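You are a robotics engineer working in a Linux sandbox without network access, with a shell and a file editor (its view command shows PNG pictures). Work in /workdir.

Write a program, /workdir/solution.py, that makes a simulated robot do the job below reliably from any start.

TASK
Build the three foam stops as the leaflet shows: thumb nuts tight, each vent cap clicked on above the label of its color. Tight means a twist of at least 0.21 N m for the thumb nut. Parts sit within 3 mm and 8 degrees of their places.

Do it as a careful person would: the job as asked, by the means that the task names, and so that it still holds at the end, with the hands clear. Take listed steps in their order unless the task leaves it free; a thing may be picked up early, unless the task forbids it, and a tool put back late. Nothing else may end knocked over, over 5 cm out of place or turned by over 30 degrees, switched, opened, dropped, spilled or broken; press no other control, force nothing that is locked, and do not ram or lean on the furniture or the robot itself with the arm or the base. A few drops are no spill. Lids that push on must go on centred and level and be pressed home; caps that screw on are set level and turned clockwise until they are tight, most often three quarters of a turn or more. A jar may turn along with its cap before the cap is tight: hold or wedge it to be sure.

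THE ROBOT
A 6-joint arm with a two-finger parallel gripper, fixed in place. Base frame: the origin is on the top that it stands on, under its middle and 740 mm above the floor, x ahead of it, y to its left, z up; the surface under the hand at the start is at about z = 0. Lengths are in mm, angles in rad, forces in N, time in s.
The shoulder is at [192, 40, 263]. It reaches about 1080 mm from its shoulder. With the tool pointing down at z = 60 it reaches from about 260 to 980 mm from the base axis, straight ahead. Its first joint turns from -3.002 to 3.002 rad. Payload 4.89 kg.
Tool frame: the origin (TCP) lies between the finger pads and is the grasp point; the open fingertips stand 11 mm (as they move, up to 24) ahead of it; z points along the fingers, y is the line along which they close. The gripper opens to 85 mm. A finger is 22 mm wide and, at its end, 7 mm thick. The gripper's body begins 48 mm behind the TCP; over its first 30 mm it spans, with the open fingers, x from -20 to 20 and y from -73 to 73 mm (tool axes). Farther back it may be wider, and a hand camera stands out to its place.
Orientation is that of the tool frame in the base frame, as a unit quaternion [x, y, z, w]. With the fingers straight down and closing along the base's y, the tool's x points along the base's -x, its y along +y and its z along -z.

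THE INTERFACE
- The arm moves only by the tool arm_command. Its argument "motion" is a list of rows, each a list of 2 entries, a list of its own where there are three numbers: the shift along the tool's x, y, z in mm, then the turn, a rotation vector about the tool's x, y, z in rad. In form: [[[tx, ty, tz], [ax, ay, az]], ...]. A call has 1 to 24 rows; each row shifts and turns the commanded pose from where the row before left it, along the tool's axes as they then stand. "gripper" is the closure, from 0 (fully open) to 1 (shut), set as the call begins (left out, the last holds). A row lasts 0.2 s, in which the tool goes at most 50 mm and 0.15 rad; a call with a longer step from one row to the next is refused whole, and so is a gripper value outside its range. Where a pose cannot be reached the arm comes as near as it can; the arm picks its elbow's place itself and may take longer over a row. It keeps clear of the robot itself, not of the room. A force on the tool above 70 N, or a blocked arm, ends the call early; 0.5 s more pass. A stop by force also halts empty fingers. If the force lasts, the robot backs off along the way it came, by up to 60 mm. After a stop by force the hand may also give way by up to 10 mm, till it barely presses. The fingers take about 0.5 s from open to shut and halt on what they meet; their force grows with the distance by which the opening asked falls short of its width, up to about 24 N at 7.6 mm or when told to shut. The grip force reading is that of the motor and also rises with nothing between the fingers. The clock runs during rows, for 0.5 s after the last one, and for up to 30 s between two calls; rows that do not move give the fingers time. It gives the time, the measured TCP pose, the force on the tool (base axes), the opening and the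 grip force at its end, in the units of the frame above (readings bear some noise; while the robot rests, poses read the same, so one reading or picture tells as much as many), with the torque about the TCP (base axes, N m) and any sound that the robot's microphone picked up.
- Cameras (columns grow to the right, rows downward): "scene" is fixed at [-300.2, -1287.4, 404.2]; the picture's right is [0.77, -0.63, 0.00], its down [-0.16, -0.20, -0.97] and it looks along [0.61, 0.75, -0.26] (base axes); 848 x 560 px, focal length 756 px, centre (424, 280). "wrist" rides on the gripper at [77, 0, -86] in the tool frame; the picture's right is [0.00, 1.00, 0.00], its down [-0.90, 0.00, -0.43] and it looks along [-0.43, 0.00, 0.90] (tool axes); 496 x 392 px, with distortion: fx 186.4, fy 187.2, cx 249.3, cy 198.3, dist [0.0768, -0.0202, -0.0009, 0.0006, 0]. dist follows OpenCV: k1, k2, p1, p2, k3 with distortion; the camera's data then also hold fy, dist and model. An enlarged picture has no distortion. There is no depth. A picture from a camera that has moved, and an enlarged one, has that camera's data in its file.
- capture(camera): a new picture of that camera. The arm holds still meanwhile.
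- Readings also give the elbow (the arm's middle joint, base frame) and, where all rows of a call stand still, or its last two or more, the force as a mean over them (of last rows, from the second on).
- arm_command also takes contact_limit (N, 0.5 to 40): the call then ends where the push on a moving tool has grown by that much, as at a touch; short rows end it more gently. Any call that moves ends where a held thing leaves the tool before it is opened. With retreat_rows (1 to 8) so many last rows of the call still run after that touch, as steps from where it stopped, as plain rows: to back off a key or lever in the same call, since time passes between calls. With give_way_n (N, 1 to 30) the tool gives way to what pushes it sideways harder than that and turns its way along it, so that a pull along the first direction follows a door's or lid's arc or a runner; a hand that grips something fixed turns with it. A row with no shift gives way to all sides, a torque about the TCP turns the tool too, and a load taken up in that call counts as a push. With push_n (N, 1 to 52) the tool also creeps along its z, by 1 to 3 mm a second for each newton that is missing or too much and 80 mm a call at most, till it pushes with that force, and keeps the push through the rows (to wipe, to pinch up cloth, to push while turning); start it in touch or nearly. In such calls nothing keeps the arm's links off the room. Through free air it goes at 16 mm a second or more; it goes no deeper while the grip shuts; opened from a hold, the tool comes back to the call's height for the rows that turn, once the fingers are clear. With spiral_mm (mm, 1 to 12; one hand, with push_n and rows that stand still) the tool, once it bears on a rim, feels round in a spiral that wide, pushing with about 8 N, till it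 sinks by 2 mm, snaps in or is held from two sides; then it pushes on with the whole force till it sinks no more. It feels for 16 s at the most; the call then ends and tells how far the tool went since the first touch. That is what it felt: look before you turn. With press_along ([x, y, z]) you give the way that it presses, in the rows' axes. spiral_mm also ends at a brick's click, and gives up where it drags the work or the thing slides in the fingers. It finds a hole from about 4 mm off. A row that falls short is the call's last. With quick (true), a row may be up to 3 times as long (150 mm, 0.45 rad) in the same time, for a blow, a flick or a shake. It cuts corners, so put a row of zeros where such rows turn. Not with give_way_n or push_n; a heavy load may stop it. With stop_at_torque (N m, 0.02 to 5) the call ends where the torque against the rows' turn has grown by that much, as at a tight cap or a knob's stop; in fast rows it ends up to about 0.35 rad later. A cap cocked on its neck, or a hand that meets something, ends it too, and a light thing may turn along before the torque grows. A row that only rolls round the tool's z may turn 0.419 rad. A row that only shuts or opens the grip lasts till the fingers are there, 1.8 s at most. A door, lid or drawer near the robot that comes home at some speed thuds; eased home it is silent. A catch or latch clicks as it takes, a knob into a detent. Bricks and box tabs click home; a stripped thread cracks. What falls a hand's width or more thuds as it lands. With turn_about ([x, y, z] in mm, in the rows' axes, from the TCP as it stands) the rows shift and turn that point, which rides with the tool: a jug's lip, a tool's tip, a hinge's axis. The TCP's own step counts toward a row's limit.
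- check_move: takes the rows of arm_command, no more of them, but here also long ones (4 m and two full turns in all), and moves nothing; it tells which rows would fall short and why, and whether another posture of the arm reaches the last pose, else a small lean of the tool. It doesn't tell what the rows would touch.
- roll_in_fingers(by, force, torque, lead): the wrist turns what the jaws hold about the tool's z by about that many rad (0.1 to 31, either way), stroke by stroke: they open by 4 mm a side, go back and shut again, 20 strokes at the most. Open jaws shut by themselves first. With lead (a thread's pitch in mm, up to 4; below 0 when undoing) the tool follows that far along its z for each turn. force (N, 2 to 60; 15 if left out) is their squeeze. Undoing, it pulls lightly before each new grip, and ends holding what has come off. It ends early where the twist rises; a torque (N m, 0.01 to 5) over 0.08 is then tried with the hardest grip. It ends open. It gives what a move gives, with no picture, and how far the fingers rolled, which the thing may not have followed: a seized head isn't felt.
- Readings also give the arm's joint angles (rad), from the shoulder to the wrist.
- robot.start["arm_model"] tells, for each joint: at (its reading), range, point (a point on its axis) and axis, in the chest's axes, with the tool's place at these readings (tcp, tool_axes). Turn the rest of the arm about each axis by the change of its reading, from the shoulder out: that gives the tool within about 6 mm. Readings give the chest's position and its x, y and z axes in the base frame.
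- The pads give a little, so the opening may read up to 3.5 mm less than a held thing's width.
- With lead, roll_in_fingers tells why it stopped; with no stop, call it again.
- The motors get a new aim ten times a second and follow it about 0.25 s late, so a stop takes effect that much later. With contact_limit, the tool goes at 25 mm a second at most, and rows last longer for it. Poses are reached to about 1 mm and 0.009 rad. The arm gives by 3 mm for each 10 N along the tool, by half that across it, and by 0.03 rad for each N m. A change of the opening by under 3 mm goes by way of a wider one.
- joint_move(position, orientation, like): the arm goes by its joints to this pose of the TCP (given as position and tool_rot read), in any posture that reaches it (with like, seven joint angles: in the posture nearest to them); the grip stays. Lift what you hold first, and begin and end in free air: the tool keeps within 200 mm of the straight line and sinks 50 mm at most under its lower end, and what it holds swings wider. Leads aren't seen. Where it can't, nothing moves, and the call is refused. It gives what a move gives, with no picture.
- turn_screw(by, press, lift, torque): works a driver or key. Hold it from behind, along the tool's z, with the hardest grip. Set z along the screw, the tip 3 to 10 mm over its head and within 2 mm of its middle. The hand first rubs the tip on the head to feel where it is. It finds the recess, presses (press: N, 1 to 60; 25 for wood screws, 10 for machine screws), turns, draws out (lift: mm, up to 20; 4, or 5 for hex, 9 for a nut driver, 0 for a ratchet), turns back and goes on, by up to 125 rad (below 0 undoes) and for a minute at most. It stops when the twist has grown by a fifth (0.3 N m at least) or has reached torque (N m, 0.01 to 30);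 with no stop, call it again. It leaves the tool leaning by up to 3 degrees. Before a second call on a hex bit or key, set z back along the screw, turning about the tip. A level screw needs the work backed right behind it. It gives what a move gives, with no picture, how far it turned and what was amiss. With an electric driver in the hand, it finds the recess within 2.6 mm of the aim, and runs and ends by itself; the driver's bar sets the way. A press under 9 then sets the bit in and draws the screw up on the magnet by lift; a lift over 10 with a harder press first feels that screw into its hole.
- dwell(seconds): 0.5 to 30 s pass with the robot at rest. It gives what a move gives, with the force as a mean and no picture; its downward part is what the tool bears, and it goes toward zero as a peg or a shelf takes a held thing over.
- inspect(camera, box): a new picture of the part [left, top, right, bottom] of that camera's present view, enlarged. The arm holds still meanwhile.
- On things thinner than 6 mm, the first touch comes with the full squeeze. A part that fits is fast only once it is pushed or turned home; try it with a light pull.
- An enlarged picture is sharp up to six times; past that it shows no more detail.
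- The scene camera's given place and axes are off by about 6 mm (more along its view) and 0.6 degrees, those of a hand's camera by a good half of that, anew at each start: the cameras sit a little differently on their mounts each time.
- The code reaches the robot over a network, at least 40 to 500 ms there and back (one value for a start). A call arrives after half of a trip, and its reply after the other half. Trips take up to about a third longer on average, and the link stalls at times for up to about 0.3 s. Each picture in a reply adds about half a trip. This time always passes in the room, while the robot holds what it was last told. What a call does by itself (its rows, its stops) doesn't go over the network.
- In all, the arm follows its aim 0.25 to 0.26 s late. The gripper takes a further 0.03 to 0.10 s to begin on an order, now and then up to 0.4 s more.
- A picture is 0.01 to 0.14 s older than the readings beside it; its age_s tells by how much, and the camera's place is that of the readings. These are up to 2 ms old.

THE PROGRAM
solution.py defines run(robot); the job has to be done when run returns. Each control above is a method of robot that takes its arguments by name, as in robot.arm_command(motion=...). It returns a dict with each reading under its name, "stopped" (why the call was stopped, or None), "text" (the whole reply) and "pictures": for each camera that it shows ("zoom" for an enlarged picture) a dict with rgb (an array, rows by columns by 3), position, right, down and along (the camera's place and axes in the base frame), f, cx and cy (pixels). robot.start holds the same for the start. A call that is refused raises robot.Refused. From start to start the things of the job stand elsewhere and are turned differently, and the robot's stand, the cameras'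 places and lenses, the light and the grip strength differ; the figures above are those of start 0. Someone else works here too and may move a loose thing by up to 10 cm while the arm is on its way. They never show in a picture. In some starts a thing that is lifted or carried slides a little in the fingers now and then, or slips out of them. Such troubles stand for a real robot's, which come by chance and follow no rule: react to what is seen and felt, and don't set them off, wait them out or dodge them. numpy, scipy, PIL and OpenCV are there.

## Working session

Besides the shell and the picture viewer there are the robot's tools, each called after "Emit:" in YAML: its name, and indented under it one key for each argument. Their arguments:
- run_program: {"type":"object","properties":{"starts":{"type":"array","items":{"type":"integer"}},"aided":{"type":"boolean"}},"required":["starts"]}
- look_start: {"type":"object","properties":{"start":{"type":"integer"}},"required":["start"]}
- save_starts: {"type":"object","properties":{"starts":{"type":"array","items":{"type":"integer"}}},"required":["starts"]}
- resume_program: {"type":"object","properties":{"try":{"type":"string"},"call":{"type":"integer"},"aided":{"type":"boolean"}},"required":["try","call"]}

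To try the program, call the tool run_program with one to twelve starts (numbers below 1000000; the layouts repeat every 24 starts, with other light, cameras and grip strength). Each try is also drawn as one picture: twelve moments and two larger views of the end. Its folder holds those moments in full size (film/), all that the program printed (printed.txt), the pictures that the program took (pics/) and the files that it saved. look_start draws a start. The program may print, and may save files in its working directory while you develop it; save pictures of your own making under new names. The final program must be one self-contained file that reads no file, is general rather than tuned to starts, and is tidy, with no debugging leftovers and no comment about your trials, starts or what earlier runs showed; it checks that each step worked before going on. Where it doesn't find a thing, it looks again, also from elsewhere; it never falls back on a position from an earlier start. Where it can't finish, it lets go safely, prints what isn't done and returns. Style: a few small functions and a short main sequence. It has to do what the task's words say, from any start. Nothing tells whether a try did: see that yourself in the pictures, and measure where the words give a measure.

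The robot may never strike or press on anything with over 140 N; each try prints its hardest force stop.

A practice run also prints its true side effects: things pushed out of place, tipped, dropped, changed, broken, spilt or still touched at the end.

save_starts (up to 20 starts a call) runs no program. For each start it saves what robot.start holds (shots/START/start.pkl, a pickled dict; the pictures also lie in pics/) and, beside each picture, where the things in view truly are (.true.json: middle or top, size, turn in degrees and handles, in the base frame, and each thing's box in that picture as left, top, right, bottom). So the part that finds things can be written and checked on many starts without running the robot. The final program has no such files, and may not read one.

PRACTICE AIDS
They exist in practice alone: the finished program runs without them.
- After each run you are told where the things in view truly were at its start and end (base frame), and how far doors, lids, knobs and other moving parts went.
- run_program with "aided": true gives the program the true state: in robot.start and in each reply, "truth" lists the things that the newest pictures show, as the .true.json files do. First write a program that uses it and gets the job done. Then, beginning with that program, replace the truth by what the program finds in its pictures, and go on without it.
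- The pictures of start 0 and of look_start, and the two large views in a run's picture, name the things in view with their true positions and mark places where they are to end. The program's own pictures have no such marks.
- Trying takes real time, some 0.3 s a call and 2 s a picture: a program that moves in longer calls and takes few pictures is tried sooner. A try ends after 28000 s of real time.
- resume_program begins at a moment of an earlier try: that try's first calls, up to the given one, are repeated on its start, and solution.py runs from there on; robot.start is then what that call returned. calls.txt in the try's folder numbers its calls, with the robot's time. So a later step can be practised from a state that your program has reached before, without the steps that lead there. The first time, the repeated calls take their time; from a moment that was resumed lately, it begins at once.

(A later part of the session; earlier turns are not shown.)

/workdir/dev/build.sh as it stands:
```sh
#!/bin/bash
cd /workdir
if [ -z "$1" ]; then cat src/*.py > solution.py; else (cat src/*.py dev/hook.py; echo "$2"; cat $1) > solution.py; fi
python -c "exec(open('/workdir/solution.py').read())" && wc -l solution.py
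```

Emit:
run_program:
  starts: [338,343,344,352,353,354,357,359,349,355]

```text
start 338: the program ran to its end; ended at 1225 s after 624 calls; force stops 0; side effects: none; picture: runs/028_start338/film.png
truly, at the start (base frame, mm): chamber seal middle [857.0, -205.0, 18.0], turned -46.0 degrees; float middle [389.0, 184.0, 18.0], turned -179.0 degrees; sight tube middle [702.0, -105.0, 40.0], turned 39.0 degrees; chamber head middle [718.0, -200.0, 11.0], turned 79.0 degrees; chamber seal middle [906.0, -255.0, 18.0], turned -46.0 degrees; float middle [339.0, -259.0, 18.0], turned -34.0 degrees; sight tube middle [433.0, 123.0, 40.0], turned -41.0 degrees; chamber head middle [832.0, -503.0, 11.0], turned 2.0 degrees; chamber seal middle [954.0, -305.0, 18.0], turned -46.0 degrees; float middle [390.0, -18.0, 18.0], turned -111.0 degrees; sight tube middle [277.0, -218.0, 40.0], turned 44.0 degrees; chamber head middle [777.0, -332.0, 11.0], turned 78.0 degrees; thumb nut middle [573.0, -427.0, 7.0], turned 63.0 degrees; orange vent cap middle [442.0, -309.0, 10.0], turned -140.0 degrees; thumb nut middle [1035.0, -339.0, 7.0], turned 143.0 degrees; green vent cap middle [633.0, -69.0, 10.0], turned 150.0 degrees
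truly, at the end (base frame, mm): chamber seal middle [500.0, -139.0, 40.0], turned 56.0 degrees; float middle [501.0, -139.0, 68.0], turned 143.0 degrees; sight tube middle [638.0, -277.0, 83.0], turned 24.0 degrees; chamber head middle [500.0, -139.0, 126.0], turned 71.0 degrees; chamber seal middle [570.0, -209.0, 40.0], turned -136.0 degrees; float middle [638.0, -277.0, 68.0], turned -11.0 degrees; sight tube middle [500.0, -139.0, 83.0], turned -78.0 degrees; chamber head middle [638.0, -278.0, 126.0], turned 144.0 degrees; chamber seal middle [639.0, -278.0, 40.0], turned 172.0 degrees; float middle [569.0, -209.0, 68.0], turned -58.0 degrees; sight tube middle [569.0, -208.0, 83.0], turned 74.0 degrees; chamber head middle [569.0, -208.0, 126.0], turned 78.0 degrees; thumb nut middle [500.0, -139.0, 143.0], turned 41.0 degrees; orange vent cap middle [500.0, -139.0, 166.0], turned -125.0 degrees; thumb nut middle [639.0, -278.0, 143.0], turned -112.0 degrees; green vent cap middle [569.0, -208.0, 166.0], turned 133.0 degrees
The three foam stops are built.

start 343: the program ran to its end; ended at 1271 s after 672 calls; force stops 0; side effects: none; picture: runs/028_start343/film.png
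truly, at the start (base frame, mm): chamber seal middle [788.0, 454.0, 18.0], turned -13.0 degrees; float middle [592.0, 83.0, 18.0], turned 96.0 degrees; sight tube middle [364.0, 215.0, 40.0], turned -43.0 degrees; chamber head middle [876.0, 55.0, 11.0], turned -113.0 degrees; chamber seal middle [856.0, 438.0, 18.0], turned -13.0 degrees; float middle [382.0, 396.0, 18.0], turned -56.0 degrees; sight tube middle [577.0, 371.0, 40.0], turned 156.0 degrees; chamber head middle [879.0, 158.0, 11.0], turned 164.0 degrees; chamber seal middle [924.0, 422.0, 18.0], turned -13.0 degrees; float middle [696.0, 432.0, 18.0], turned 90.0 degrees; sight tube middle [320.0, 479.0, 40.0], turned -21.0 degrees; chamber head middle [978.0, 256.0, 11.0], turned -152.0 degrees; thumb nut middle [870.0, 262.0, 7.0], turned -105.0 degrees; orange vent cap middle [751.0, 345.0, 10.0], turned -69.0 degrees; thumb nut middle [1079.0, 266.0, 7.0], turned 7.0 degrees; green vent cap middle [620.0, 457.0, 10.0], turned -12.0 degrees
truly, at the end (base frame, mm): chamber seal middle [552.0, 255.0, 40.0], turned 106.0 degrees; float middle [649.0, 256.0, 68.0], turned 176.0 degrees; sight tube middle [650.0, 256.0, 83.0], turned -42.0 degrees; chamber head middle [552.0, 256.0, 126.0], turned -91.0 degrees; chamber seal middle [650.0, 255.0, 40.0], turned -81.0 degrees; float middle [552.0, 255.0, 68.0], turned -26.0 degrees; sight tube middle [748.0, 255.0, 83.0], turned 141.0 degrees; chamber head middle [650.0, 255.0, 126.0], turned 179.0 degrees; chamber seal middle [748.0, 256.0, 40.0], turned -156.0 degrees; float middle [749.0, 255.0, 68.0], turned 98.0 degrees; sight tube middle [552.0, 256.0, 83.0], turned -51.0 degrees; chamber head middle [748.0, 255.0, 126.0], turned -3.0 degrees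; thumb nut middle [650.0, 255.0, 143.0], turned -151.0 degrees; orange vent cap middle [552.0, 255.0, 166.0], turned -88.0 degrees; thumb nut middle [748.0, 255.0, 143.0], turned 86.0 degrees; green vent cap middle [650.0, 255.0, 166.0], turned -26.0 degrees
thumb nut, foam stop 3: stopped in row 9: the held thing left the tool
The three foam stops are built.

start 344: the program ran to its end; ended at 1338 s after 647 calls; force stops 0; side effects: none; picture: runs/028_start344/film.png
truly, at the start (base frame, mm): chamber seal middle [891.0, -313.0, 18.0], turned -76.0 degrees; float middle [567.0, -109.0, 18.0], turned -142.0 degrees; sight tube middle [478.0, 98.0, 40.0], turned -13.0 degrees; chamber head middle [754.0, -532.0, 11.0], turned -27.0 degrees; chamber seal middle [908.0, -381.0, 18.0], turned -76.0 degrees; float middle [729.0, -284.0, 18.0], turned 5.0 degrees; sight tube middle [458.0, -40.0, 40.0], turned 83.0 degrees; chamber head middle [997.0, -251.0, 11.0], turned 98.0 degrees; chamber seal middle [925.0, -449.0, 18.0], turned -76.0 degrees; float middle [311.0, -164.0, 18.0], turned -2.0 degrees; sight tube middle [230.0, -190.0, 40.0], turned 24.0 degrees; chamber head middle [716.0, -443.0, 11.0], turned -61.0 degrees; thumb nut middle [370.0, -317.0, 7.0], turned -134.0 degrees; orange vent cap middle [549.0, 158.0, 10.0], turned -169.0 degrees; thumb nut middle [559.0, -557.0, 7.0], turned 41.0 degrees; green vent cap middle [484.0, -106.0, 10.0], turned -169.0 degrees
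truly, at the end (base frame, mm): chamber seal middle [500.0, -210.0, 40.0], turned 58.0 degrees; float middle [570.0, -279.0, 68.0], turned -89.0 degrees; sight tube middle [500.0, -209.0, 83.0], turned -51.0 degrees; chamber head middle [570.0, -280.0, 126.0], turned -28.0 degrees; chamber seal middle [569.0, -280.0, 40.0], turned -143.0 degrees; float middle [639.0, -349.0, 68.0], turned -10.0 degrees; sight tube middle [638.0, -348.0, 83.0], turned 60.0 degrees; chamber head middle [638.0, -349.0, 126.0], turned -172.0 degrees; chamber seal middle [639.0, -349.0, 40.0], turned 134.0 degrees; float middle [501.0, -209.0, 68.0], turned 82.0 degrees; sight tube middle [569.0, -280.0, 83.0], turned 38.0 degrees; chamber head middle [500.0, -210.0, 126.0], turned -67.0 degrees; thumb nut middle [500.0, -210.0, 143.0], turned -149.0 degrees; orange vent cap middle [500.0, -210.0, 166.0], turned 147.0 degrees; thumb nut middle [639.0, -349.0, 143.0], turned 19.0 degrees; green vent cap middle [569.0, -279.0, 166.0], turned -161.0 degrees
head, foam stop 1: it is not where it was
The three foam stops are built.

start 352: the program ran to its end; ended at 1233 s after 718 calls; force stops 0; side effects: none; picture: runs/028_start352/film.png
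truly, at the start (base frame, mm): chamber seal middle [766.0, -205.0, 18.0], turned -20.0 degrees; float middle [567.0, -8.0, 18.0], turned 75.0 degrees; sight tube middle [360.0, 239.0, 40.0], turned -74.0 degrees; chamber head middle [353.0, -250.0, 11.0], turned 37.0 degrees; chamber seal middle [832.0, -229.0, 18.0], turned -20.0 degrees; float middle [257.0, 83.0, 18.0], turned -89.0 degrees; sight tube middle [257.0, -110.0, 40.0], turned -111.0 degrees; chamber head middle [571.0, -338.0, 11.0], turned -8.0 degrees; chamber seal middle [898.0, -253.0, 18.0], turned -20.0 degrees; float middle [513.0, 220.0, 18.0], turned 56.0 degrees; sight tube middle [427.0, 119.0, 40.0], turned 42.0 degrees; chamber head middle [687.0, -250.0, 11.0], turned -134.0 degrees; thumb nut middle [617.0, -119.0, 7.0], turned -167.0 degrees; orange vent cap middle [404.0, 36.0, 10.0], turned 154.0 degrees; thumb nut middle [533.0, 95.0, 7.0], turned -59.0 degrees; green vent cap middle [679.0, -93.0, 10.0], turned 84.0 degrees
truly, at the end (base frame, mm): chamber seal middle [430.0, -68.0, 40.0], turned 33.0 degrees; float middle [569.0, -206.0, 68.0], turned 53.0 degrees; sight tube middle [429.0, -69.0, 83.0], turned -133.0 degrees; chamber head middle [429.0, -68.0, 126.0], turned 67.0 degrees; chamber seal middle [499.0, -138.0, 40.0], turned 71.0 degrees; float middle [429.0, -68.0, 68.0], turned -50.0 degrees; sight tube middle [568.0, -207.0, 83.0], turned -81.0 degrees; chamber head middle [498.0, -137.0, 126.0], turned -1.0 degrees; chamber seal middle [568.0, -207.0, 40.0], turned 100.0 degrees; float middle [499.0, -137.0, 68.0], turned -50.0 degrees; sight tube middle [498.0, -137.0, 83.0], turned 4.0 degrees; chamber head middle [568.0, -206.0, 126.0], turned -126.0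 degrees; thumb nut middle [499.0, -138.0, 143.0], turned -171.0 degrees; orange vent cap middle [429.0, -68.0, 166.0], turned 163.0 degrees; thumb nut middle [429.0, -68.0, 143.0], turned -112.0 degrees; green vent cap middle [499.0, -138.0, 166.0], turned 70.0 degrees
sight tube, foam stop 1: the fingers missed it
The three foam stops are built.

start 353: the program ran to its end; ended at 998 s after 583 calls; force stops 0; side effects: none; picture: runs/028_start353/film.png
truly, at the start (base frame, mm): chamber seal middle [805.0, -246.0, 18.0], turned -20.0 degrees; float middle [632.0, -87.0, 18.0], turned 51.0 degrees; sight tube middle [520.0, 102.0, 40.0], turned -22.0 degrees; chamber head middle [547.0, -25.0, 11.0], turned -114.0 degrees; chamber seal middle [871.0, -269.0, 18.0], turned -20.0 degrees; float middle [251.0, -38.0, 18.0], turned 122.0 degrees; sight tube middle [405.0, 177.0, 40.0], turned 146.0 degrees; chamber head middle [684.0, -40.0, 11.0], turned -11.0 degrees; chamber seal middle [937.0, -292.0, 18.0], turned -20.0 degrees; float middle [281.0, -109.0, 18.0], turned -21.0 degrees; sight tube middle [358.0, 276.0, 40.0], turned 70.0 degrees; chamber head middle [987.0, -136.0, 11.0], turned 43.0 degrees; thumb nut middle [394.0, -277.0, 7.0], turned -90.0 degrees; orange vent cap middle [340.0, -226.0, 10.0], turned 87.0 degrees; thumb nut middle [396.0, -189.0, 7.0], turned 92.0 degrees; green vent cap middle [509.0, -295.0, 10.0], turned 100.0 degrees
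truly, at the end (base frame, mm): chamber seal middle [430.0, -69.0, 40.0], turned 63.0 degrees; float middle [567.0, -207.0, 68.0], turned 35.0 degrees; sight tube middle [568.0, -207.0, 83.0], turned -52.0 degrees; chamber head middle [429.0, -69.0, 126.0], turned -121.0 degrees; chamber seal middle [499.0, -138.0, 40.0], turned 160.0 degrees; float middle [430.0, -68.0, 68.0], turned -162.0 degrees; sight tube middle [499.0, -138.0, 83.0], turned 101.0 degrees; chamber head middle [499.0, -138.0, 126.0], turned -63.0 degrees; chamber seal middle [567.0, -208.0, 40.0], turned 108.0 degrees; float middle [499.0, -138.0, 68.0], turned 60.0 degrees; sight tube middle [429.0, -69.0, 83.0], turned 17.0 degrees; chamber head middle [569.0, -207.0, 126.0], turned -174.0 degrees; thumb nut middle [499.0, -138.0, 143.0], turned -98.0 degrees; orange vent cap middle [429.0, -69.0, 166.0], turned 119.0 degrees; thumb nut middle [429.0, -69.0, 143.0], turned 23.0 degrees; green vent cap middle [499.0, -138.0, 166.0], turned 55.0 degrees
The three foam stops are built.

start 354: the program ran to its end; ended at 1395 s after 712 calls; force stops 0; side effects: none; picture: runs/028_start354/film.png
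truly, at the start (base frame, mm): chamber seal middle [792.0, -266.0, 18.0], turned -26.0 degrees; float middle [396.0, 172.0, 18.0], turned -20.0 degrees; sight tube middle [753.0, -91.0, 40.0], turned -135.0 degrees; chamber head middle [416.0, -262.0, 11.0], turned -55.0 degrees; chamber seal middle [855.0, -296.0, 18.0], turned -26.0 degrees; float middle [569.0, 227.0, 18.0], turned 143.0 degrees; sight tube middle [610.0, 8.0, 40.0], turned -86.0 degrees; chamber head middle [670.0, -508.0, 11.0], turned 4.0 degrees; chamber seal middle [918.0, -327.0, 18.0], turned -26.0 degrees; float middle [395.0, -349.0, 18.0], turned 19.0 degrees; sight tube middle [345.0, -129.0, 40.0], turned -15.0 degrees; chamber head middle [817.0, -450.0, 11.0], turned -155.0 degrees; thumb nut middle [488.0, -429.0, 7.0], turned -139.0 degrees; orange vent cap middle [390.0, -180.0, 10.0], turned -160.0 degrees; thumb nut middle [704.0, -170.0, 7.0], turned -104.0 degrees; green vent cap middle [531.0, -26.0, 10.0], turned -27.0 degrees
truly, at the end (base frame, mm): chamber seal middle [500.0, -139.0, 40.0], turned 56.0 degrees; float middle [501.0, -140.0, 68.0], turned -6.0 degrees; sight tube middle [639.0, -277.0, 83.0], turned -158.0 degrees; chamber head middle [501.0, -139.0, 126.0], turned -40.0 degrees; chamber seal middle [639.0, -278.0, 40.0], turned -161.0 degrees; float middle [570.0, -208.0, 68.0], turned 128.0 degrees; sight tube middle [568.0, -209.0, 83.0], turned -108.0 degrees; chamber head middle [569.0, -208.0, 126.0], turned 18.0 degrees; chamber seal middle [570.0, -209.0, 40.0], turned 162.0 degrees; float middle [639.0, -279.0, 68.0], turned 40.0 degrees; sight tube middle [500.0, -139.0, 83.0], turned 0.0 degrees; chamber head middle [639.0, -278.0,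 126.0], turned -157.0 degrees; thumb nut middle [639.0, -278.0, 143.0], turned -147.0 degrees; orange vent cap middle [500.0, -139.0, 166.0], turned -145.0 degrees; thumb nut middle [569.0, -209.0, 143.0], turned -145.0 degrees; green vent cap middle [569.0, -209.0, 166.0], turned -43.0 degrees
head, foam stop 3: it is not where it was
The three foam stops are built.

start 357: the program ran to its end; ended at 1383 s after 727 calls; force stops 0; side effects: none; picture: runs/028_start357/film.png
truly, at the start (base frame, mm): chamber seal middle [806.0, 393.0, 18.0], turned -4.0 degrees; float middle [571.0, 2.0, 18.0], turned -112.0 degrees; sight tube middle [578.0, 313.0, 40.0], turned -163.0 degrees; chamber head middle [842.0, 150.0, 11.0], turned 20.0 degrees; chamber seal middle [876.0, 387.0, 18.0], turned -4.0 degrees; float middle [519.0, 374.0, 18.0], turned -78.0 degrees; sight tube middle [471.0, 300.0, 40.0], turned 14.0 degrees; chamber head middle [895.0, 480.0, 11.0], turned -89.0 degrees; chamber seal middle [946.0, 382.0, 18.0], turned -4.0 degrees; float middle [405.0, 233.0, 18.0], turned 4.0 degrees; sight tube middle [315.0, 98.0, 40.0], turned -179.0 degrees; chamber head middle [926.0, 237.0, 11.0], turned -107.0 degrees; thumb nut middle [763.0, 88.0, 7.0], turned 77.0 degrees; orange vent cap middle [181.0, 213.0, 10.0], turned -178.0 degrees; thumb nut middle [747.0, 309.0, 7.0], turned -174.0 degrees; green vent cap middle [403.0, 358.0, 10.0], turned -147.0 degrees
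truly, at the end (base frame, mm): chamber seal middle [502.0, 205.0, 40.0], turned 108.0 degrees; float middle [698.0, 205.0, 68.0], turned -90.0 degrees; sight tube middle [698.0, 206.0, 83.0], turned -166.0 degrees; chamber head middle [502.0, 206.0, 126.0], turned 27.0 degrees; chamber seal middle [600.0, 205.0, 40.0], turned -72.0 degrees; float middle [600.0, 206.0, 68.0], turned -71.0 degrees; sight tube middle [600.0, 205.0, 83.0], turned 12.0 degrees; chamber head middle [698.0, 205.0, 126.0], turned 43.0 degrees; chamber seal middle [698.0, 204.0, 40.0], turned 132.0 degrees; float middle [503.0, 204.0, 68.0], turned 28.0 degrees; sight tube middle [502.0, 205.0, 83.0], turned -164.0 degrees; chamber head middle [601.0, 205.0, 126.0], turned -106.0 degrees; thumb nut middle [698.0, 205.0, 143.0], turned 75.0 degrees; orange vent cap middle [502.0, 205.0, 166.0], turned 174.0 degrees; thumb nut middle [600.0, 205.0, 143.0], turned 146.0 degrees; green vent cap middle [600.0, 205.0, 166.0], turned -170.0 degrees
sight tube, foam stop 2: it is not where it was
thumb nut, foam stop 3: stopped in row 9: the held thing left the tool
The three foam stops are built.

start 359: the program ran to its end; ended at 1045 s after 652 calls; force stops 0; side effects: none; picture: runs/028_start359/film.png
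truly, at the start (base frame, mm): chamber seal middle [810.0, -235.0, 18.0], turned -43.0 degrees; float middle [673.0, -54.0, 18.0], turned 25.0 degrees; sight tube middle [283.0, -176.0, 40.0], turned 45.0 degrees; chamber head middle [454.0, -398.0, 11.0], turned -85.0 degrees; chamber seal middle [861.0, -283.0, 18.0], turned -43.0 degrees; float middle [565.0, 141.0, 18.0], turned 86.0 degrees; sight tube middle [739.0, -132.0, 40.0], turned 93.0 degrees; chamber head middle [816.0, -448.0, 11.0], turned 160.0 degrees; chamber seal middle [912.0, -331.0, 18.0], turned -43.0 degrees; float middle [372.0, -168.0, 18.0], turned 37.0 degrees; sight tube middle [578.0, -69.0, 40.0], turned 179.0 degrees; chamber head middle [589.0, -392.0, 11.0], turned -144.0 degrees; thumb nut middle [703.0, -530.0, 7.0], turned 35.0 degrees; orange vent cap middle [537.0, -2.0, 10.0], turned 19.0 degrees; thumb nut middle [685.0, -186.0, 7.0], turned -17.0 degrees; green vent cap middle [508.0, -331.0, 10.0], turned 56.0 degrees
truly, at the end (base frame, mm): chamber seal middle [500.0, -139.0, 40.0], turned 39.0 degrees; float middle [639.0, -278.0, 68.0], turned 10.0 degrees; sight tube middle [500.0, -139.0, 83.0], turned 75.0 degrees; chamber head middle [500.0, -139.0, 126.0], turned -62.0 degrees; chamber seal middle [570.0, -208.0, 40.0], turned -119.0 degrees; float middle [499.0, -139.0, 68.0], turned -5.0 degrees; sight tube middle [638.0, -277.0, 83.0], turned 78.0 degrees; chamber head middle [638.0, -278.0, 126.0], turned 159.0 degrees; chamber seal middle [638.0, -278.0, 40.0], turned 175.0 degrees; float middle [570.0, -208.0, 68.0], turned 112.0 degrees; sight tube middle [569.0, -209.0, 83.0], turned 164.0 degrees; chamber head middle [569.0, -209.0, 126.0],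 turned -99.0 degrees; thumb nut middle [569.0, -208.0, 143.0], turned 19.0 degrees; orange vent cap middle [500.0, -139.0, 166.0], turned -4.0 degrees; thumb nut middle [500.0, -139.0, 143.0], turned -25.0 degrees; green vent cap middle [569.0, -208.0, 166.0], turned 72.0 degrees
The three foam stops are built.

start 349: the program ran to its end; ended at 1517 s after 749 calls; force stops 0; side effects: none; picture: runs/028_start349/film.png
truly, at the start (base frame, mm): chamber seal middle [870.0, 413.0, 18.0], turned -10.0 degrees; float middle [464.0, 316.0, 18.0], turned 100.0 degrees; sight tube middle [501.0, 381.0, 40.0], turned -19.0 degrees; chamber head middle [630.0, 373.0, 11.0], turned -43.0 degrees; chamber seal middle [939.0, 401.0, 18.0], turned -10.0 degrees; float middle [331.0, 361.0, 18.0], turned 176.0 degrees; sight tube middle [395.0, 348.0, 40.0], turned -83.0 degrees; chamber head middle [866.0, 308.0, 11.0], turned 82.0 degrees; chamber seal middle [1008.0, 389.0, 18.0], turned -10.0 degrees; float middle [181.0, 514.0, 18.0], turned -42.0 degrees; sight tube middle [246.0, 127.0, 40.0], turned 87.0 degrees; chamber head middle [866.0, 581.0, 11.0], turned 10.0 degrees; thumb nut middle [755.0, 86.0, 7.0], turned -156.0 degrees; orange vent cap middle [401.0, 170.0, 10.0], turned -171.0 degrees; thumb nut middle [617.0, 112.0, 7.0], turned -8.0 degrees; green vent cap middle [572.0, 288.0, 10.0], turned -16.0 degrees
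truly, at the end (base frame, mm): chamber seal middle [503.0, 205.0, 40.0], turned -99.0 degrees; float middle [698.0, 205.0, 68.0], turned 75.0 degrees; sight tube middle [699.0, 205.0, 83.0], turned -41.0 degrees; chamber head middle [503.0, 205.0, 126.0], turned -59.0 degrees; chamber seal middle [600.0, 205.0, 40.0], turned -106.0 degrees; float middle [601.0, 204.0, 68.0], turned 133.0 degrees; sight tube middle [503.0, 205.0, 83.0], turned -106.0 degrees; chamber head middle [600.0, 205.0, 126.0], turned 82.0 degrees; chamber seal middle [698.0, 205.0, 40.0], turned 141.0 degrees; float middle [502.0, 206.0, 68.0], turned -35.0 degrees; sight tube middle [600.0, 205.0, 83.0], turned 94.0 degrees; chamber head middle [698.0, 205.0, 126.0], turned 108.0 degrees; thumb nut middle [698.0, 205.0, 143.0], turned -175.0 degrees; orange vent cap middle [502.0, 205.0, 166.0], turned -171.0 degrees; thumb nut middle [502.0, 205.0, 143.0], turned -126.0 degrees; green vent cap middle [600.0, 205.0, 166.0], turned -75.0 degrees
head, foam stop 2: it is not where it was
head, foam stop 3: the fingers met something beside it
The three foam stops are built.

start 355: the program ran to its end; ended at 1668 s after 705 calls; force stops 0; side effects: none; picture: runs/028_start355/film.png
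truly, at the start (base frame, mm): chamber seal middle [894.0, -250.0, 18.0], turned -41.0 degrees; float middle [479.0, 96.0, 18.0], turned -146.0 degrees; sight tube middle [423.0, 156.0, 40.0], turned -70.0 degrees; chamber head middle [585.0, -544.0, 11.0], turned -43.0 degrees; chamber seal middle [946.0, -297.0, 18.0], turned -41.0 degrees; float middle [598.0, 61.0, 18.0], turned 144.0 degrees; sight tube middle [648.0, -81.0, 40.0], turned -62.0 degrees; chamber head middle [755.0, -219.0, 11.0], turned 18.0 degrees; chamber seal middle [999.0, -343.0, 18.0], turned -41.0 degrees; float middle [516.0, 6.0, 18.0], turned 153.0 degrees; sight tube middle [316.0, -64.0, 40.0], turned 17.0 degrees; chamber head middle [1056.0, -126.0, 11.0], turned -82.0 degrees; thumb nut middle [749.0, -402.0, 7.0], turned 140.0 degrees; orange vent cap middle [453.0, -355.0, 10.0], turned 38.0 degrees; thumb nut middle [717.0, -336.0, 7.0], turned 128.0 degrees; green vent cap middle [594.0, -17.0, 10.0], turned -119.0 degrees
truly, at the end (base frame, mm): chamber seal middle [500.0, -139.0, 41.0], turned -123.0 degrees; float middle [501.0, -139.0, 68.0], turned -118.0 degrees; sight tube middle [501.0, -139.0, 83.0], turned -108.0 degrees; chamber head middle [569.0, -209.0, 126.0], turned 6.0 degrees; chamber seal middle [569.0, -209.0, 41.0], turned -123.0 degrees; float middle [639.0, -277.0, 68.0], turned -164.0 degrees; sight tube middle [638.0, -278.0, 83.0], turned -77.0 degrees; chamber head middle [500.0, -140.0, 126.0], turned 9.0 degrees; chamber seal middle [638.0, -278.0, 41.0], turned 109.0 degrees; float middle [570.0, -209.0, 68.0], turned -168.0 degrees; sight tube middle [569.0, -209.0, 83.0], turned 25.0 degrees; chamber head middle [1056.0, -126.0, 11.0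], turned -82.0 degrees; thumb nut middle [749.0, -402.0, 7.0], turned 140.0 degrees; orange vent cap middle [453.0, -355.0, 10.0], turned 38.0 degrees; thumb nut middle [717.0, -336.0, 7.0], turned 128.0 degrees; green vent cap middle [594.0, -17.0, 10.0], turned -119.0 degrees
head, foam stop 2: it is not where it was
head, foam stop 3: a pose was out of reach
head, foam stop 3: a pose was out of reach
head, foam stop 3: a pose was out of reach
head, foam stop 3: a pose was out of reach
head, foam stop 3: a pose was out of reach
head, foam stop 3: a pose was out of reach
head, foam stop 3: a pose was out of reach
head, foam stop 3: a pose was out of reach
head, foam stop 3: a pose was out of reach
head, foam stop 3: a pose was out of reach
Stopped: the head could not be put on. Not done: head on foam stop 3, thumb nut on foam stop 1, thumb nut on foam stop 2, thumb nut on foam stop 3, orange vent cap on foam stop 1, green vent cap on foam stop 2, red vent cap on foam stop 3.
```

```bash
cd /workdir && cat dev/ends.py && python dev/ends.py 028; ls runs/028_start355 runs/028_start355/pics | head -30; wc -l runs/028_start355/calls.txt; grep -n -i "reach" runs/028_start355/calls.txt | cut -c1-500 | head -20
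```

```text
import sys,glob,cv2,numpy as np
ims=[]
for d in sorted(glob.glob(f'runs/{sys.argv[1]}_start*'),key=lambda s:int(s.split('start')[-1])):
    im=cv2.imread(sorted(glob.glob(d+'/film/*.png'))[-1]); im=cv2.resize(im,(636,420),interpolation=cv2.INTER_AREA)
    cv2.putText(im,d.split('start')[-1],(6,30),0,1,(0,255,255),2); ims.append(im)
ims+=[ims[0]*0]*(-len(ims)%3)
cv2.imwrite('dev/m1.png',np.vstack([np.hstack(ims[i:i+3]) for i in range(0,len(ims),3)]))
runs/028_start355:
calls.txt
film
film.png
pics
printed.txt
solution.py

runs/028_start355/pics:
000_scene.json
000_scene.png
000_wrist.json
000_wrist.png
004_wrist.json
004_wrist.png
007_wrist.json
007_wrist.png
008_zoom.json
008_zoom.png
010_wrist.json
010_wrist.png
011_zoom.json
011_zoom.png
015_wrist.json
015_wrist.png
016_zoom.json
016_zoom.png
020_wrist.json
020_wrist.png
021_zoom.json
705 runs/028_start355/calls.txt
```

View /workdir/runs/028_start355/film.png

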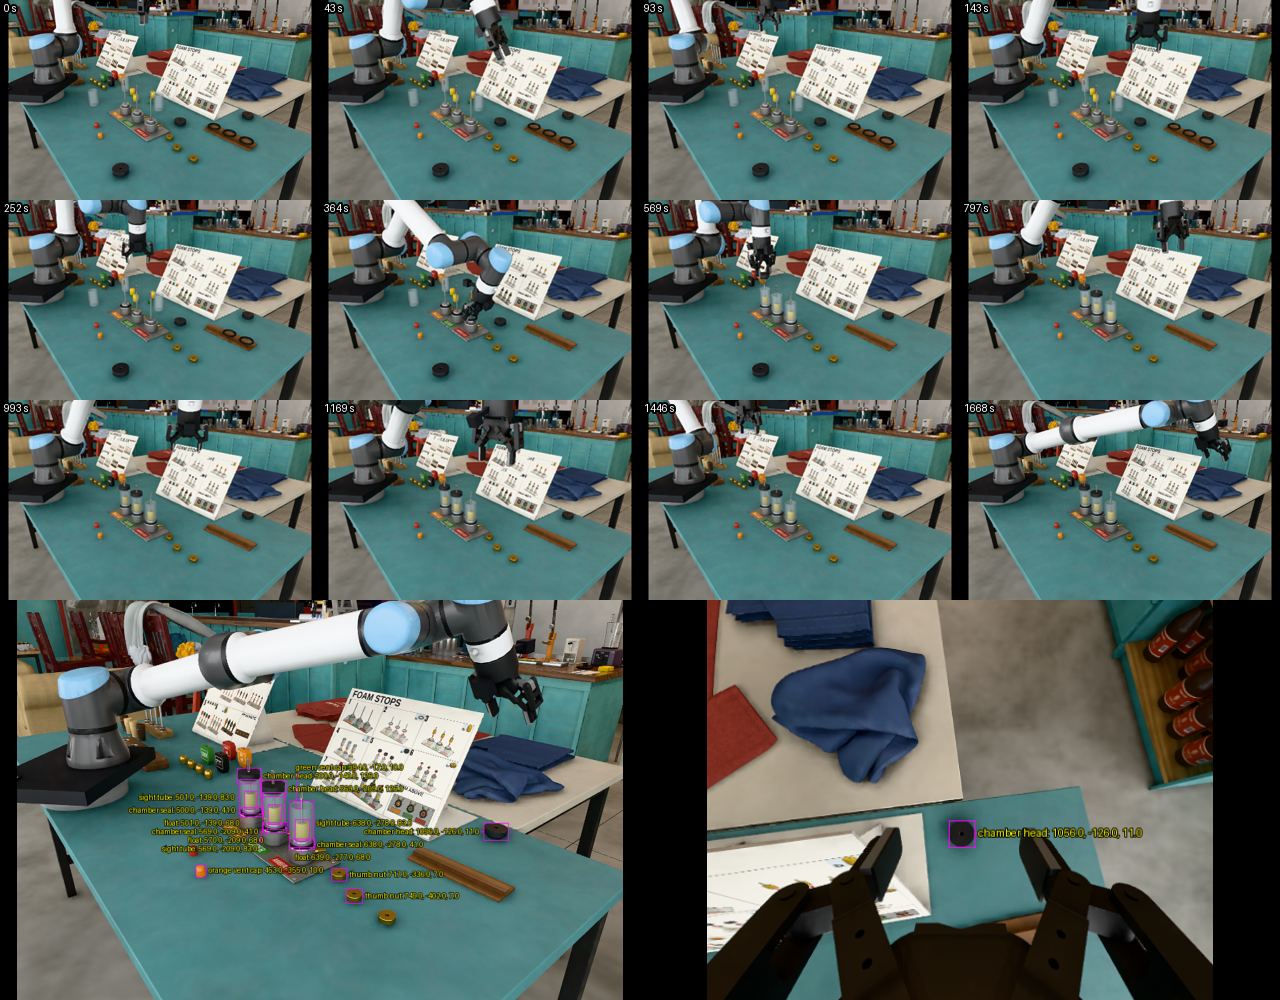

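View /workdir/dev/m1.png

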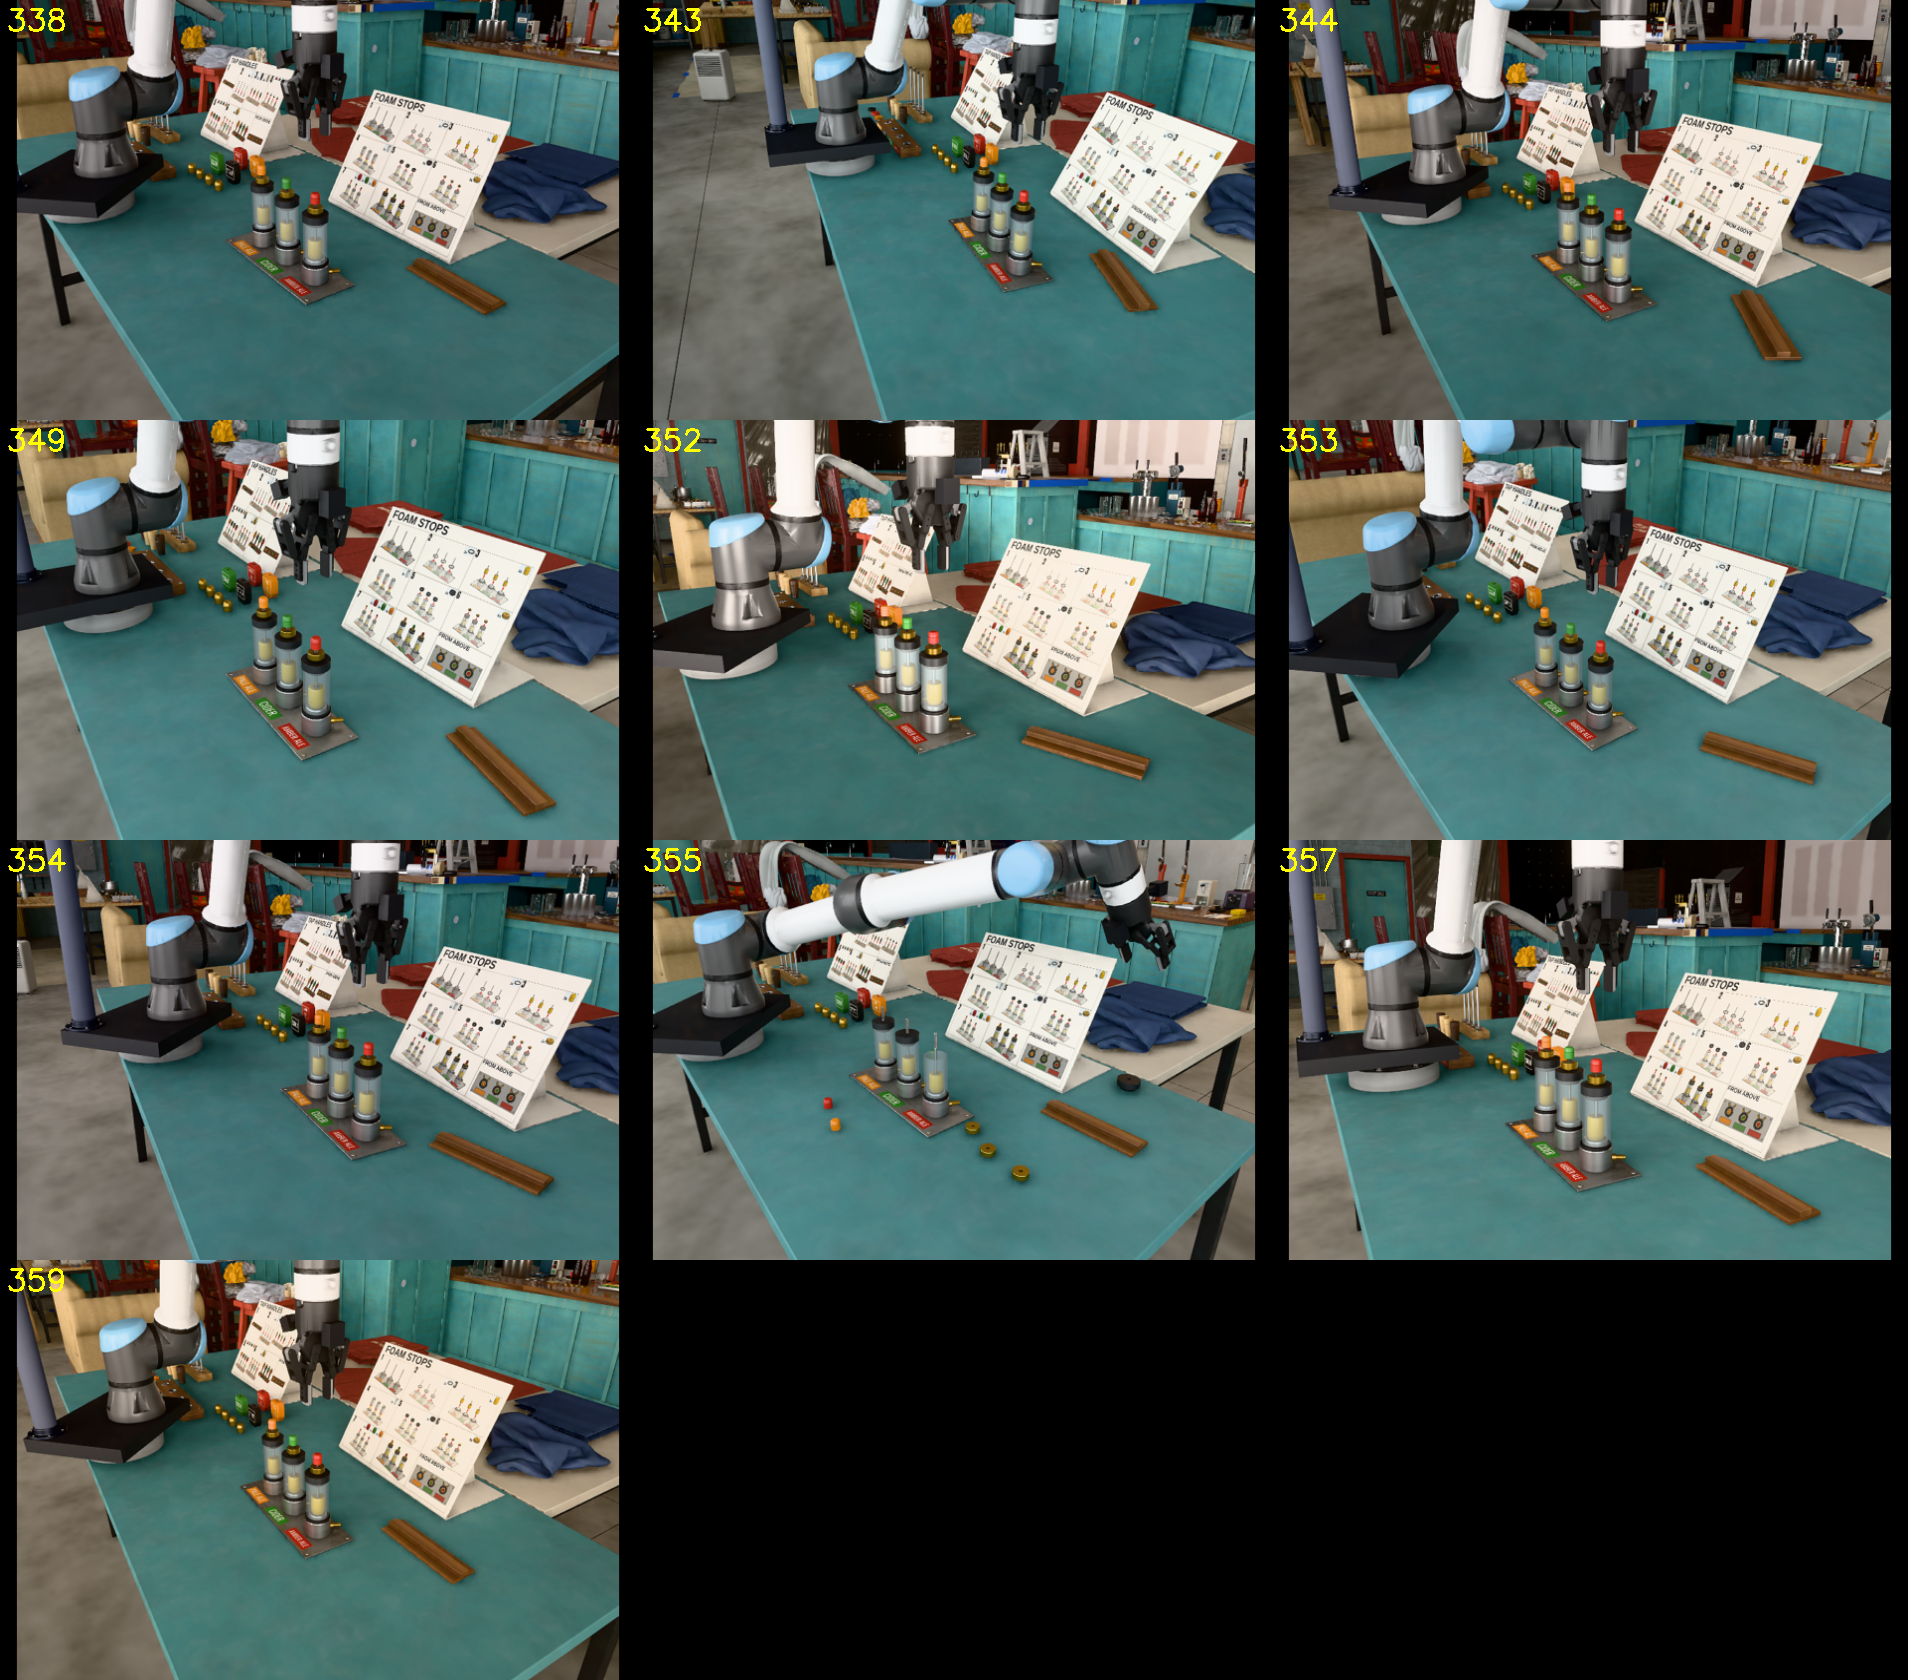

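```bash
cd /workdir && sed -n 1,5p runs/028_start355/calls.txt | cut -c1-300; sed -n 235,345p runs/028_start355/calls.txt | cut -c1-170; cat dev/trace.py dev/hook.py | head -120; cat dev/t_far.py
```

```text
1 6.3 s arm_command
2 7.4 s arm_command
3 7.7 s capture
4 11.3 s arm_command
5 11.6 s capture
235 507.7 s arm_command
236 509.8 s arm_command
237 510.7 s arm_command
238 511.7 s arm_command
239 513.4 s arm_command
240 517.0 s arm_command
241 518.0 s arm_command
242 523.4 s arm_command
243 524.4 s arm_command
244 525.7 s arm_command
245 527.3 s arm_command
246 528.9 s arm_command
247 531.7 s arm_command
248 532.0 s inspect
249 533.1 s arm_command
250 535.1 s arm_command
251 536.1 s arm_command
252 537.0 s arm_command
253 538.7 s arm_command
254 542.1 s arm_command
255 543.1 s arm_command
256 548.5 s arm_command
257 549.5 s arm_command
258 550.5 s arm_command
259 551.4 s arm_command
260 552.9 s arm_command
261 554.5 s arm_command
262 556.0 s arm_command
263 559.3 s arm_command
264 559.6 s inspect
265 560.7 s arm_command
266 562.4 s arm_command
267 563.4 s arm_command
268 564.3 s arm_command
269 566.0 s arm_command
270 569.4 s arm_command
271 572.5 s arm_command
272 574.1 s arm_command
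273 575.6 s arm_command
274 580.5 s arm_command
275 580.7 s inspect
276 582.1 s arm_command
277 583.8 s arm_command
278 588.6 s arm_command
279 588.9 s capture
280 592.0 s arm_command
281 592.3 s capture
282 598.1 s arm_command
283 599.1 s arm_command
284 599.3 s capture
285 605.1 s arm_command
286 609.6 s arm_command
287 609.9 s capture
288 613.8 s arm_command
289 614.0 s capture
290 618.5 s arm_command
291 618.8 s capture
292 624.5 s arm_command
293 630.1 s arm_command
294 635.7 s arm_command
295 636.6 s arm_command
296 636.9 s capture
297 641.0 s arm_command
298 641.4 s capture
299 644.9 s arm_command
300 645.1 s capture
301 649.0 s arm_command
302 649.3 s capture
303 655.0 s arm_command
304 655.3 s capture
305 659.8 s arm_command
306 660.1 s capture
307 662.8 s arm_command
308 663.0 s capture
309 666.7 s arm_command
310 667.0 s capture
311 669.9 s arm_command
312 670.2 s capture
313 674.3 s arm_command
314 674.6 s capture
315 691.6 s arm_command
316 691.9 s inspect
317 697.6 s arm_command
318 699.0 s arm_command
319 699.2 s inspect
320 704.9 s arm_command
321 706.3 s arm_command
322 706.6 s inspect
323 712.9 s arm_command
324 716.0 s arm_command
325 716.3 s inspect
326 717.4 s arm_command
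327 719.2 s arm_command
328 720.2 s arm_command
329 721.9 s arm_command
330 726.0 s arm_command
331 727.0 s arm_command
332 728.0 s arm_command
333 729.0 s arm_command
334 732.1 s arm_command
335 733.7 s arm_command
336 735.0 s arm_command
337 741.8 s arm_command
338 743.0 s arm_command
339 744.1 s arm_command
340 749.4 s arm_command
341 749.8 s capture
342 753.1 s arm_command
343 753.4 s capture
344 759.1 s arm_command
345 760.0 s arm_command
def near(part,far=60):
    c=[t for t in SPY.truth if t['name']==_N.get(part.kind.name,part.kind.name)]
    if not c: return '-'
    t=min(c,key=lambda t:np.linalg.norm(np.array(t['centre'])-part.middle)); d=np.array(t['centre'])-part.middle
    return f"true-est {np.round(d,1)} tilt {t['tilt']}" if np.linalg.norm(d)<far else '-'
def hl(a): return np.degrees(heading_and_lean(a)).round()
B=[None]
after(None,'calibrate',lambda r,*a:(log('plate',r[0].middle,np.degrees(r[0].yaw),r[1],r[2]),keep('cal',middle=r[0].middle,yaw=r[0].yaw,colours=r[0].colours,mount=r[1])))
def _sv(r,b,v):
    B[0]=b; log('survey',len(v),'views',len(b.loose),'of',len(b.missing()),[(p.kind.name,p.middle.round().tolist(),p.axis.round(1).tolist()) for p in b.loose if not p.known])
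    keep('survey',fixed=b.fixed,n=len(v))
after(Bench,'survey',_sv)
after(None,'plan_fitting',lambda r,b,ps,s:log('==',ps[0].kind.name,s,*([r[0].middle,hl(r[2]),hl(r[3]),'short',float(shortfall(r[1]))] if r else ['NOTE no plan'])))
after(None,'plan_righting',lambda r,b,p:log('   NOTE right',p.kind.name,p.middle,p.axis*10,*([r[0].middle,'upright at',float(np.degrees(r[0].lean)),hl(r[1]),'down',float(np.degrees(r[2]))] if r else ['no plan'])))
after(None,'find_posture',lambda r,v,p,f:(log('   NOTE posture',p.kind.name,len(v),r[0].middle,r[0].axis*10,float(r[1]),near(r[0])),keep('posture',kind=p.kind.name,middle=p.middle,axis=p.axis,n=len(v))))
def _fp(r,v,p,f):
    LASTQ.append(r)
    if f is ACROSS: log('   fit',r[0].middle-p.middle,float(r[1]),near(r[0])); keep('fit',kind=p.kind.name,middle=p.middle)
after(None,'fit_part',_fp)
after(None,'pick',lambda r,b,p,g,a:log('   held',b.grip.middle-g.middle,'opening',b.arm.opening))
after(None,'sink',lambda r,b,g,a,s:log('   sink over',float(b.arm.tcp[2]-g[2]),'in hand',near(Part(b.grip.kind,b.arm.tcp+b.arm.axes@b.grip.middle,UP))))
after(Arm,'push',lambda r,arm,*a,**k:log('   push',a,k,arm.tcp))
def nutyaw(arm):
    t=[t['yaw'] for t in SPY.truth if t['name']=='thumb nut' and gap(np.array(t['centre']),arm.tcp)<5 and t['centre'][2]>130]
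    return t[0] if t else np.nan
Y0=[0]
def past(arm): return float(np.degrees(wrap(np.radians(Y0[0]-nutyaw(arm)))))
def _ws(r,arm,tcp): Y0[0]=nutyaw(arm); log('   stroke',float(r[1]))
after(None,'widest_stroke',_ws)
def _th(r,arm,s):
    log('   TWIST',float(r),'past',past(arm),'gf',arm.reply['grasp_force'])
    if STRIP and not STRIPPED and arm.reply['grasp_force']>40 and r>FIRM and np.isfinite(past(arm)):
        STRIPPED.append(1)
        for i in range(STRIP): arm.roll(0.41); log('   TWIST strip',arm.reply['wrist_torque'][2],past(arm))
STRIPPED=[]
after(None,'twist_home',_th)
_lg=let_go
def let_go(b):
    if b.grip: 
        p=Part(b.grip.kind,b.arm.tcp+b.arm.axes@b.grip.middle,UP); n=near(p)
        if p.middle[2]<60 and min(gap(p.middle,b.plate.rod(s)) for s in range(3))>20: log('   NOTE letting go',n)
    _lg(b)
after(None,'set_down',lambda r,b,l:log('   NOTE set down',b.loose[-1].middle,b.loose[-1].axis*10))
LASTQ=[]
def _la(r,b,k,s):
    seat=Part.standing(k,b.plate.rod(s)+k.seat*UP); q=max(LASTQ[-(19 if k==SEAL else 3):],key=lambda x:x[1])
    log('   NOTE look_at_rod',k.name,bool(r),q[0].middle-seat.middle,float(q[1]),near(seat,40)); keep('rod',kind=k.name,station=s)
after(None,'look_at_rod',_la)
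after(None,'square_up',lambda r,b,k,s:log('   NOTE squared up'))
after(None,'click',lambda r,*a:log('   NOTE clicked'))
for _n in ('put_on','tighten','fit','carry','recover','check_seat'): after(None,_n,lambda *a:None)
# injected troubles: DROPS={key: {(kind name, station): (share of route, extra lean) or slide mm or 'look'}}
_put=put_on
def put_on(bench,station,axes):
    kind=bench.grip.kind
    d=DROPS.get(KEY[0],{}).pop((kind.name.split()[-1],station),None)
    if isinstance(d,tuple):
        arm=bench.arm; goal=bench.plate.rod(station)+230*UP
        poses=route((arm.aim,arm.aim_axes),(goal,axes),230,False); n=max(1,int(len(poses)*d[0]))
        arm.follow(poses[:n]); h,l=heading_and_lean(arm.aim_axes); a=orientation(h,l+d[1])
        if d[1] and arm.fits(arm.aim,a): arm.line(arm.aim,a)
        arm.grip(85); arm.grip(0); log('   NOTE injected drop',kind.name,arm.tcp); raise Setback('injected drop')
    if isinstance(d,int):
        log('   NOTE injected slide',kind.name,d); bench.grip=replace(bench.grip,middle=bench.grip.middle+d*UP@axes)
    if isinstance(d,float):
        log('   NOTE injected side slide',kind.name,d); bench.grip=replace(bench.grip,middle=bench.grip.middle+d*flat(heading_and_lean(axes)[0])@axes)
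    if d in ('rod','hang'):
        arm=bench.arm; over=carry(bench,Part.standing(kind,bench.plate.rod(station)+(ROD_TOP+6)*UP).middle,axes)
        if d=='hang': arm.line(over-75*UP+[0,0,0],contact_limit=8); over=arm.aim+([5,6,0] if kind==SEAL else [2,2,0])
        arm.line(over+[1.5,1,0]); arm.grip(85); arm.grip(0); log('   NOTE injected drop on rod',kind.name); raise Setback('injected drop')
    _put(bench,station,axes)
    if d=='look':
        look_at_rod(bench,kind,station)
        if station==0: look_at_rod(bench,kind,1)
KEY=[None]
_run=spied(run)
def run(robot):
    KEY[0]=next((k for k in DROPS if 'truth' in robot.start and abs(robot.start['truth'][0]['centre'][0]-k)<2.5),None)
    _run(robot)

import pickle, time, traceback
_PLAIN=('hardest press','stops so far','mean force','clock','position','tool_rot','ft_force','wrist_torque','opening','grasp_force','joint','elbow','chest','picture','zoom','wrist:','scene:','truth')
class Spy:
    """dev: logs every call"""
    def __init__(s,robot): s.r=robot; s.start=robot.start; s.Refused=robot.Refused; s.L=[('start',{},robot.start)]; s.out=[]; s.clock=0; s.truth=[]; s.notes=[]
    def __getattr__(s,name):
        def call(**kw):
            r=getattr(s.r,name)(**kw); s.L.append((name,kw,r)); s.clock=r.get('clock',s.clock) or s.clock
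            s.truth=r.get('truth') or s.truth
            if name not in ('capture','inspect'):
                odd=[l[:150] for l in r['text'].splitlines() if not l.startswith(_PLAIN)]
                if odd: log('   !',name,'|'.join(odd),np.array(r.get('ft_force',0)))
            return r
        return call
    def save(s):
        pickle.dump(s.L,open('log.pkl','wb')); pickle.dump(s.notes,open('notes.pkl','wb')); open('out.txt','w').write('\n'.join(s.out)+'\n')
SPY=None
def log(*a):
    np.set_printoptions(precision=1,suppress=True,linewidth=250)
    SPY.out.append(f'[{len(SPY.L)-1} {SPY.clock:.0f}s] '+' '.join(f'{x:.2f}' if isinstance(x,float) else str(x) for x in a))
def keep(tag,**kw): SPY.notes.append((tag,len(SPY.L)-1,kw))
def spied(main):
    def run(robot):
        global SPY; SPY=Spy(robot)
        try: main(SPY)
        except Exception: log(traceback.format_exc()); print('CRASH')
        finally: SPY.save()
    return run
def after(owner,name,fn):
    ns=globals() if owner is None else None
    old=ns[name] if ns else getattr(owner,name)
    def new(*a,**k):
        try: r=old(*a,**k)
        except Exception as e:
            if type(e).__name__ in ('Setback','Unfinished') and not hasattr(e,'logged'): e.logged=1; log('   SETBACK',name,e)
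            raise
        fn(r,*a,**k); return r
    if ns: ns[name]=new
    else: setattr(owner,name,new)
_N={'seal':'chamber seal','head':'chamber head'}
import sys; sys.path.insert(0,'dev')
from cache import *
from t_round import eyes_of
st0=pickle.load(open('shots/0/start.pkl','rb'))
def bench(run):
    pl,fixed,loose=pickle.load(open(f'dev/cache/bench_{run}.pkl','rb'))
    b=Bench.__new__(Bench); b.plate=Plate(*pl); b.fixed=fixed; b.failed_axes=[]; b.loose=[Part(KINDS[k],m,UP,True) for k,m in loose]
    b.eyes=eyes_of(st0['pictures']['wrist'],Rot.from_quat(st0['tool_rot']).as_matrix(),fixed); b.arm=b.eyes.arm; return b
if __name__=='__main__':
  for run in ('021_start19','021_start37','020_start13'):
    b=bench(run); plate=b.plate; p=max((p for p in b.loose if p.kind==HEAD),key=lambda p:gap(p.middle,SHOULDER))
    b.loose=[q for q in b.loose if q.kind==NUT or 'cap' in q.kind.name]+[p]; b.built=[[SEAL,FLOAT,TUBE,HEAD]]*2+[[SEAL,FLOAT,TUBE]]
    pc=lambda x:np.array([(x-plate.middle)@flat(plate.yaw+a) for a in (0,np.pi/2)])
    print(run,p.middle.round(),pc(p.middle).round(),'r',gap(p.middle,SHOULDER).round())
    posts=b.posts(but_part=p); T=posts[posts[:,3]>60]; q=pc(T[:,:3]*[1,1,0]); m=(q[1]>280)&(abs(q[0])<300); print(' leaflet along',q[0][m].min().round(),q[0][m].max().round(),'across',q[1][m].min().round(),q[1][m].max().round())
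    for l in (0.3,0.4,0.5,0.6,0.7,0.8,0.9,1.0):
        g=usual_grip(HEAD,l); c,a=best_axes(b,g,p.middle,l,posts,np.radians(np.arange(0,360,2.5)))
        if a is None or a is False: print(' ',l,'-'); continue
        tcp=p.middle-a@g.middle; s,balls=posture(tcp,a); H=tcp+hand_points(2*HEAD.radius+GAPE)@a.T; tall=posts[posts[:,3]>20]
        by=[clearance(balls[i*12:i*12+12,:3],balls[i*12:i*12+12,3],tall).round() for i in range(5)]
        print(' ',l,'cost %.0f'%c,'coarse %.0f'%best_axes(b,g,p.middle,l,posts)[0],'heading rel',np.degrees(wrap(heading_and_lean(a)[0]-plate.yaw)).round(),'strain %.1f'%s,'hand %.0f'%clearance(H,0,posts),'links',np.array(by),'put %.0f'%best_axes(b,g,b.on_station(HEAD,2,HEAD.seat).middle,l,b.posts(but_station=2))[0])
```

```bash
cd /workdir
dev/build.sh dev/trace.py "DROPS={};STRIP=0;ATTEMPTS=4"
```

```text
1478 solution.py
```

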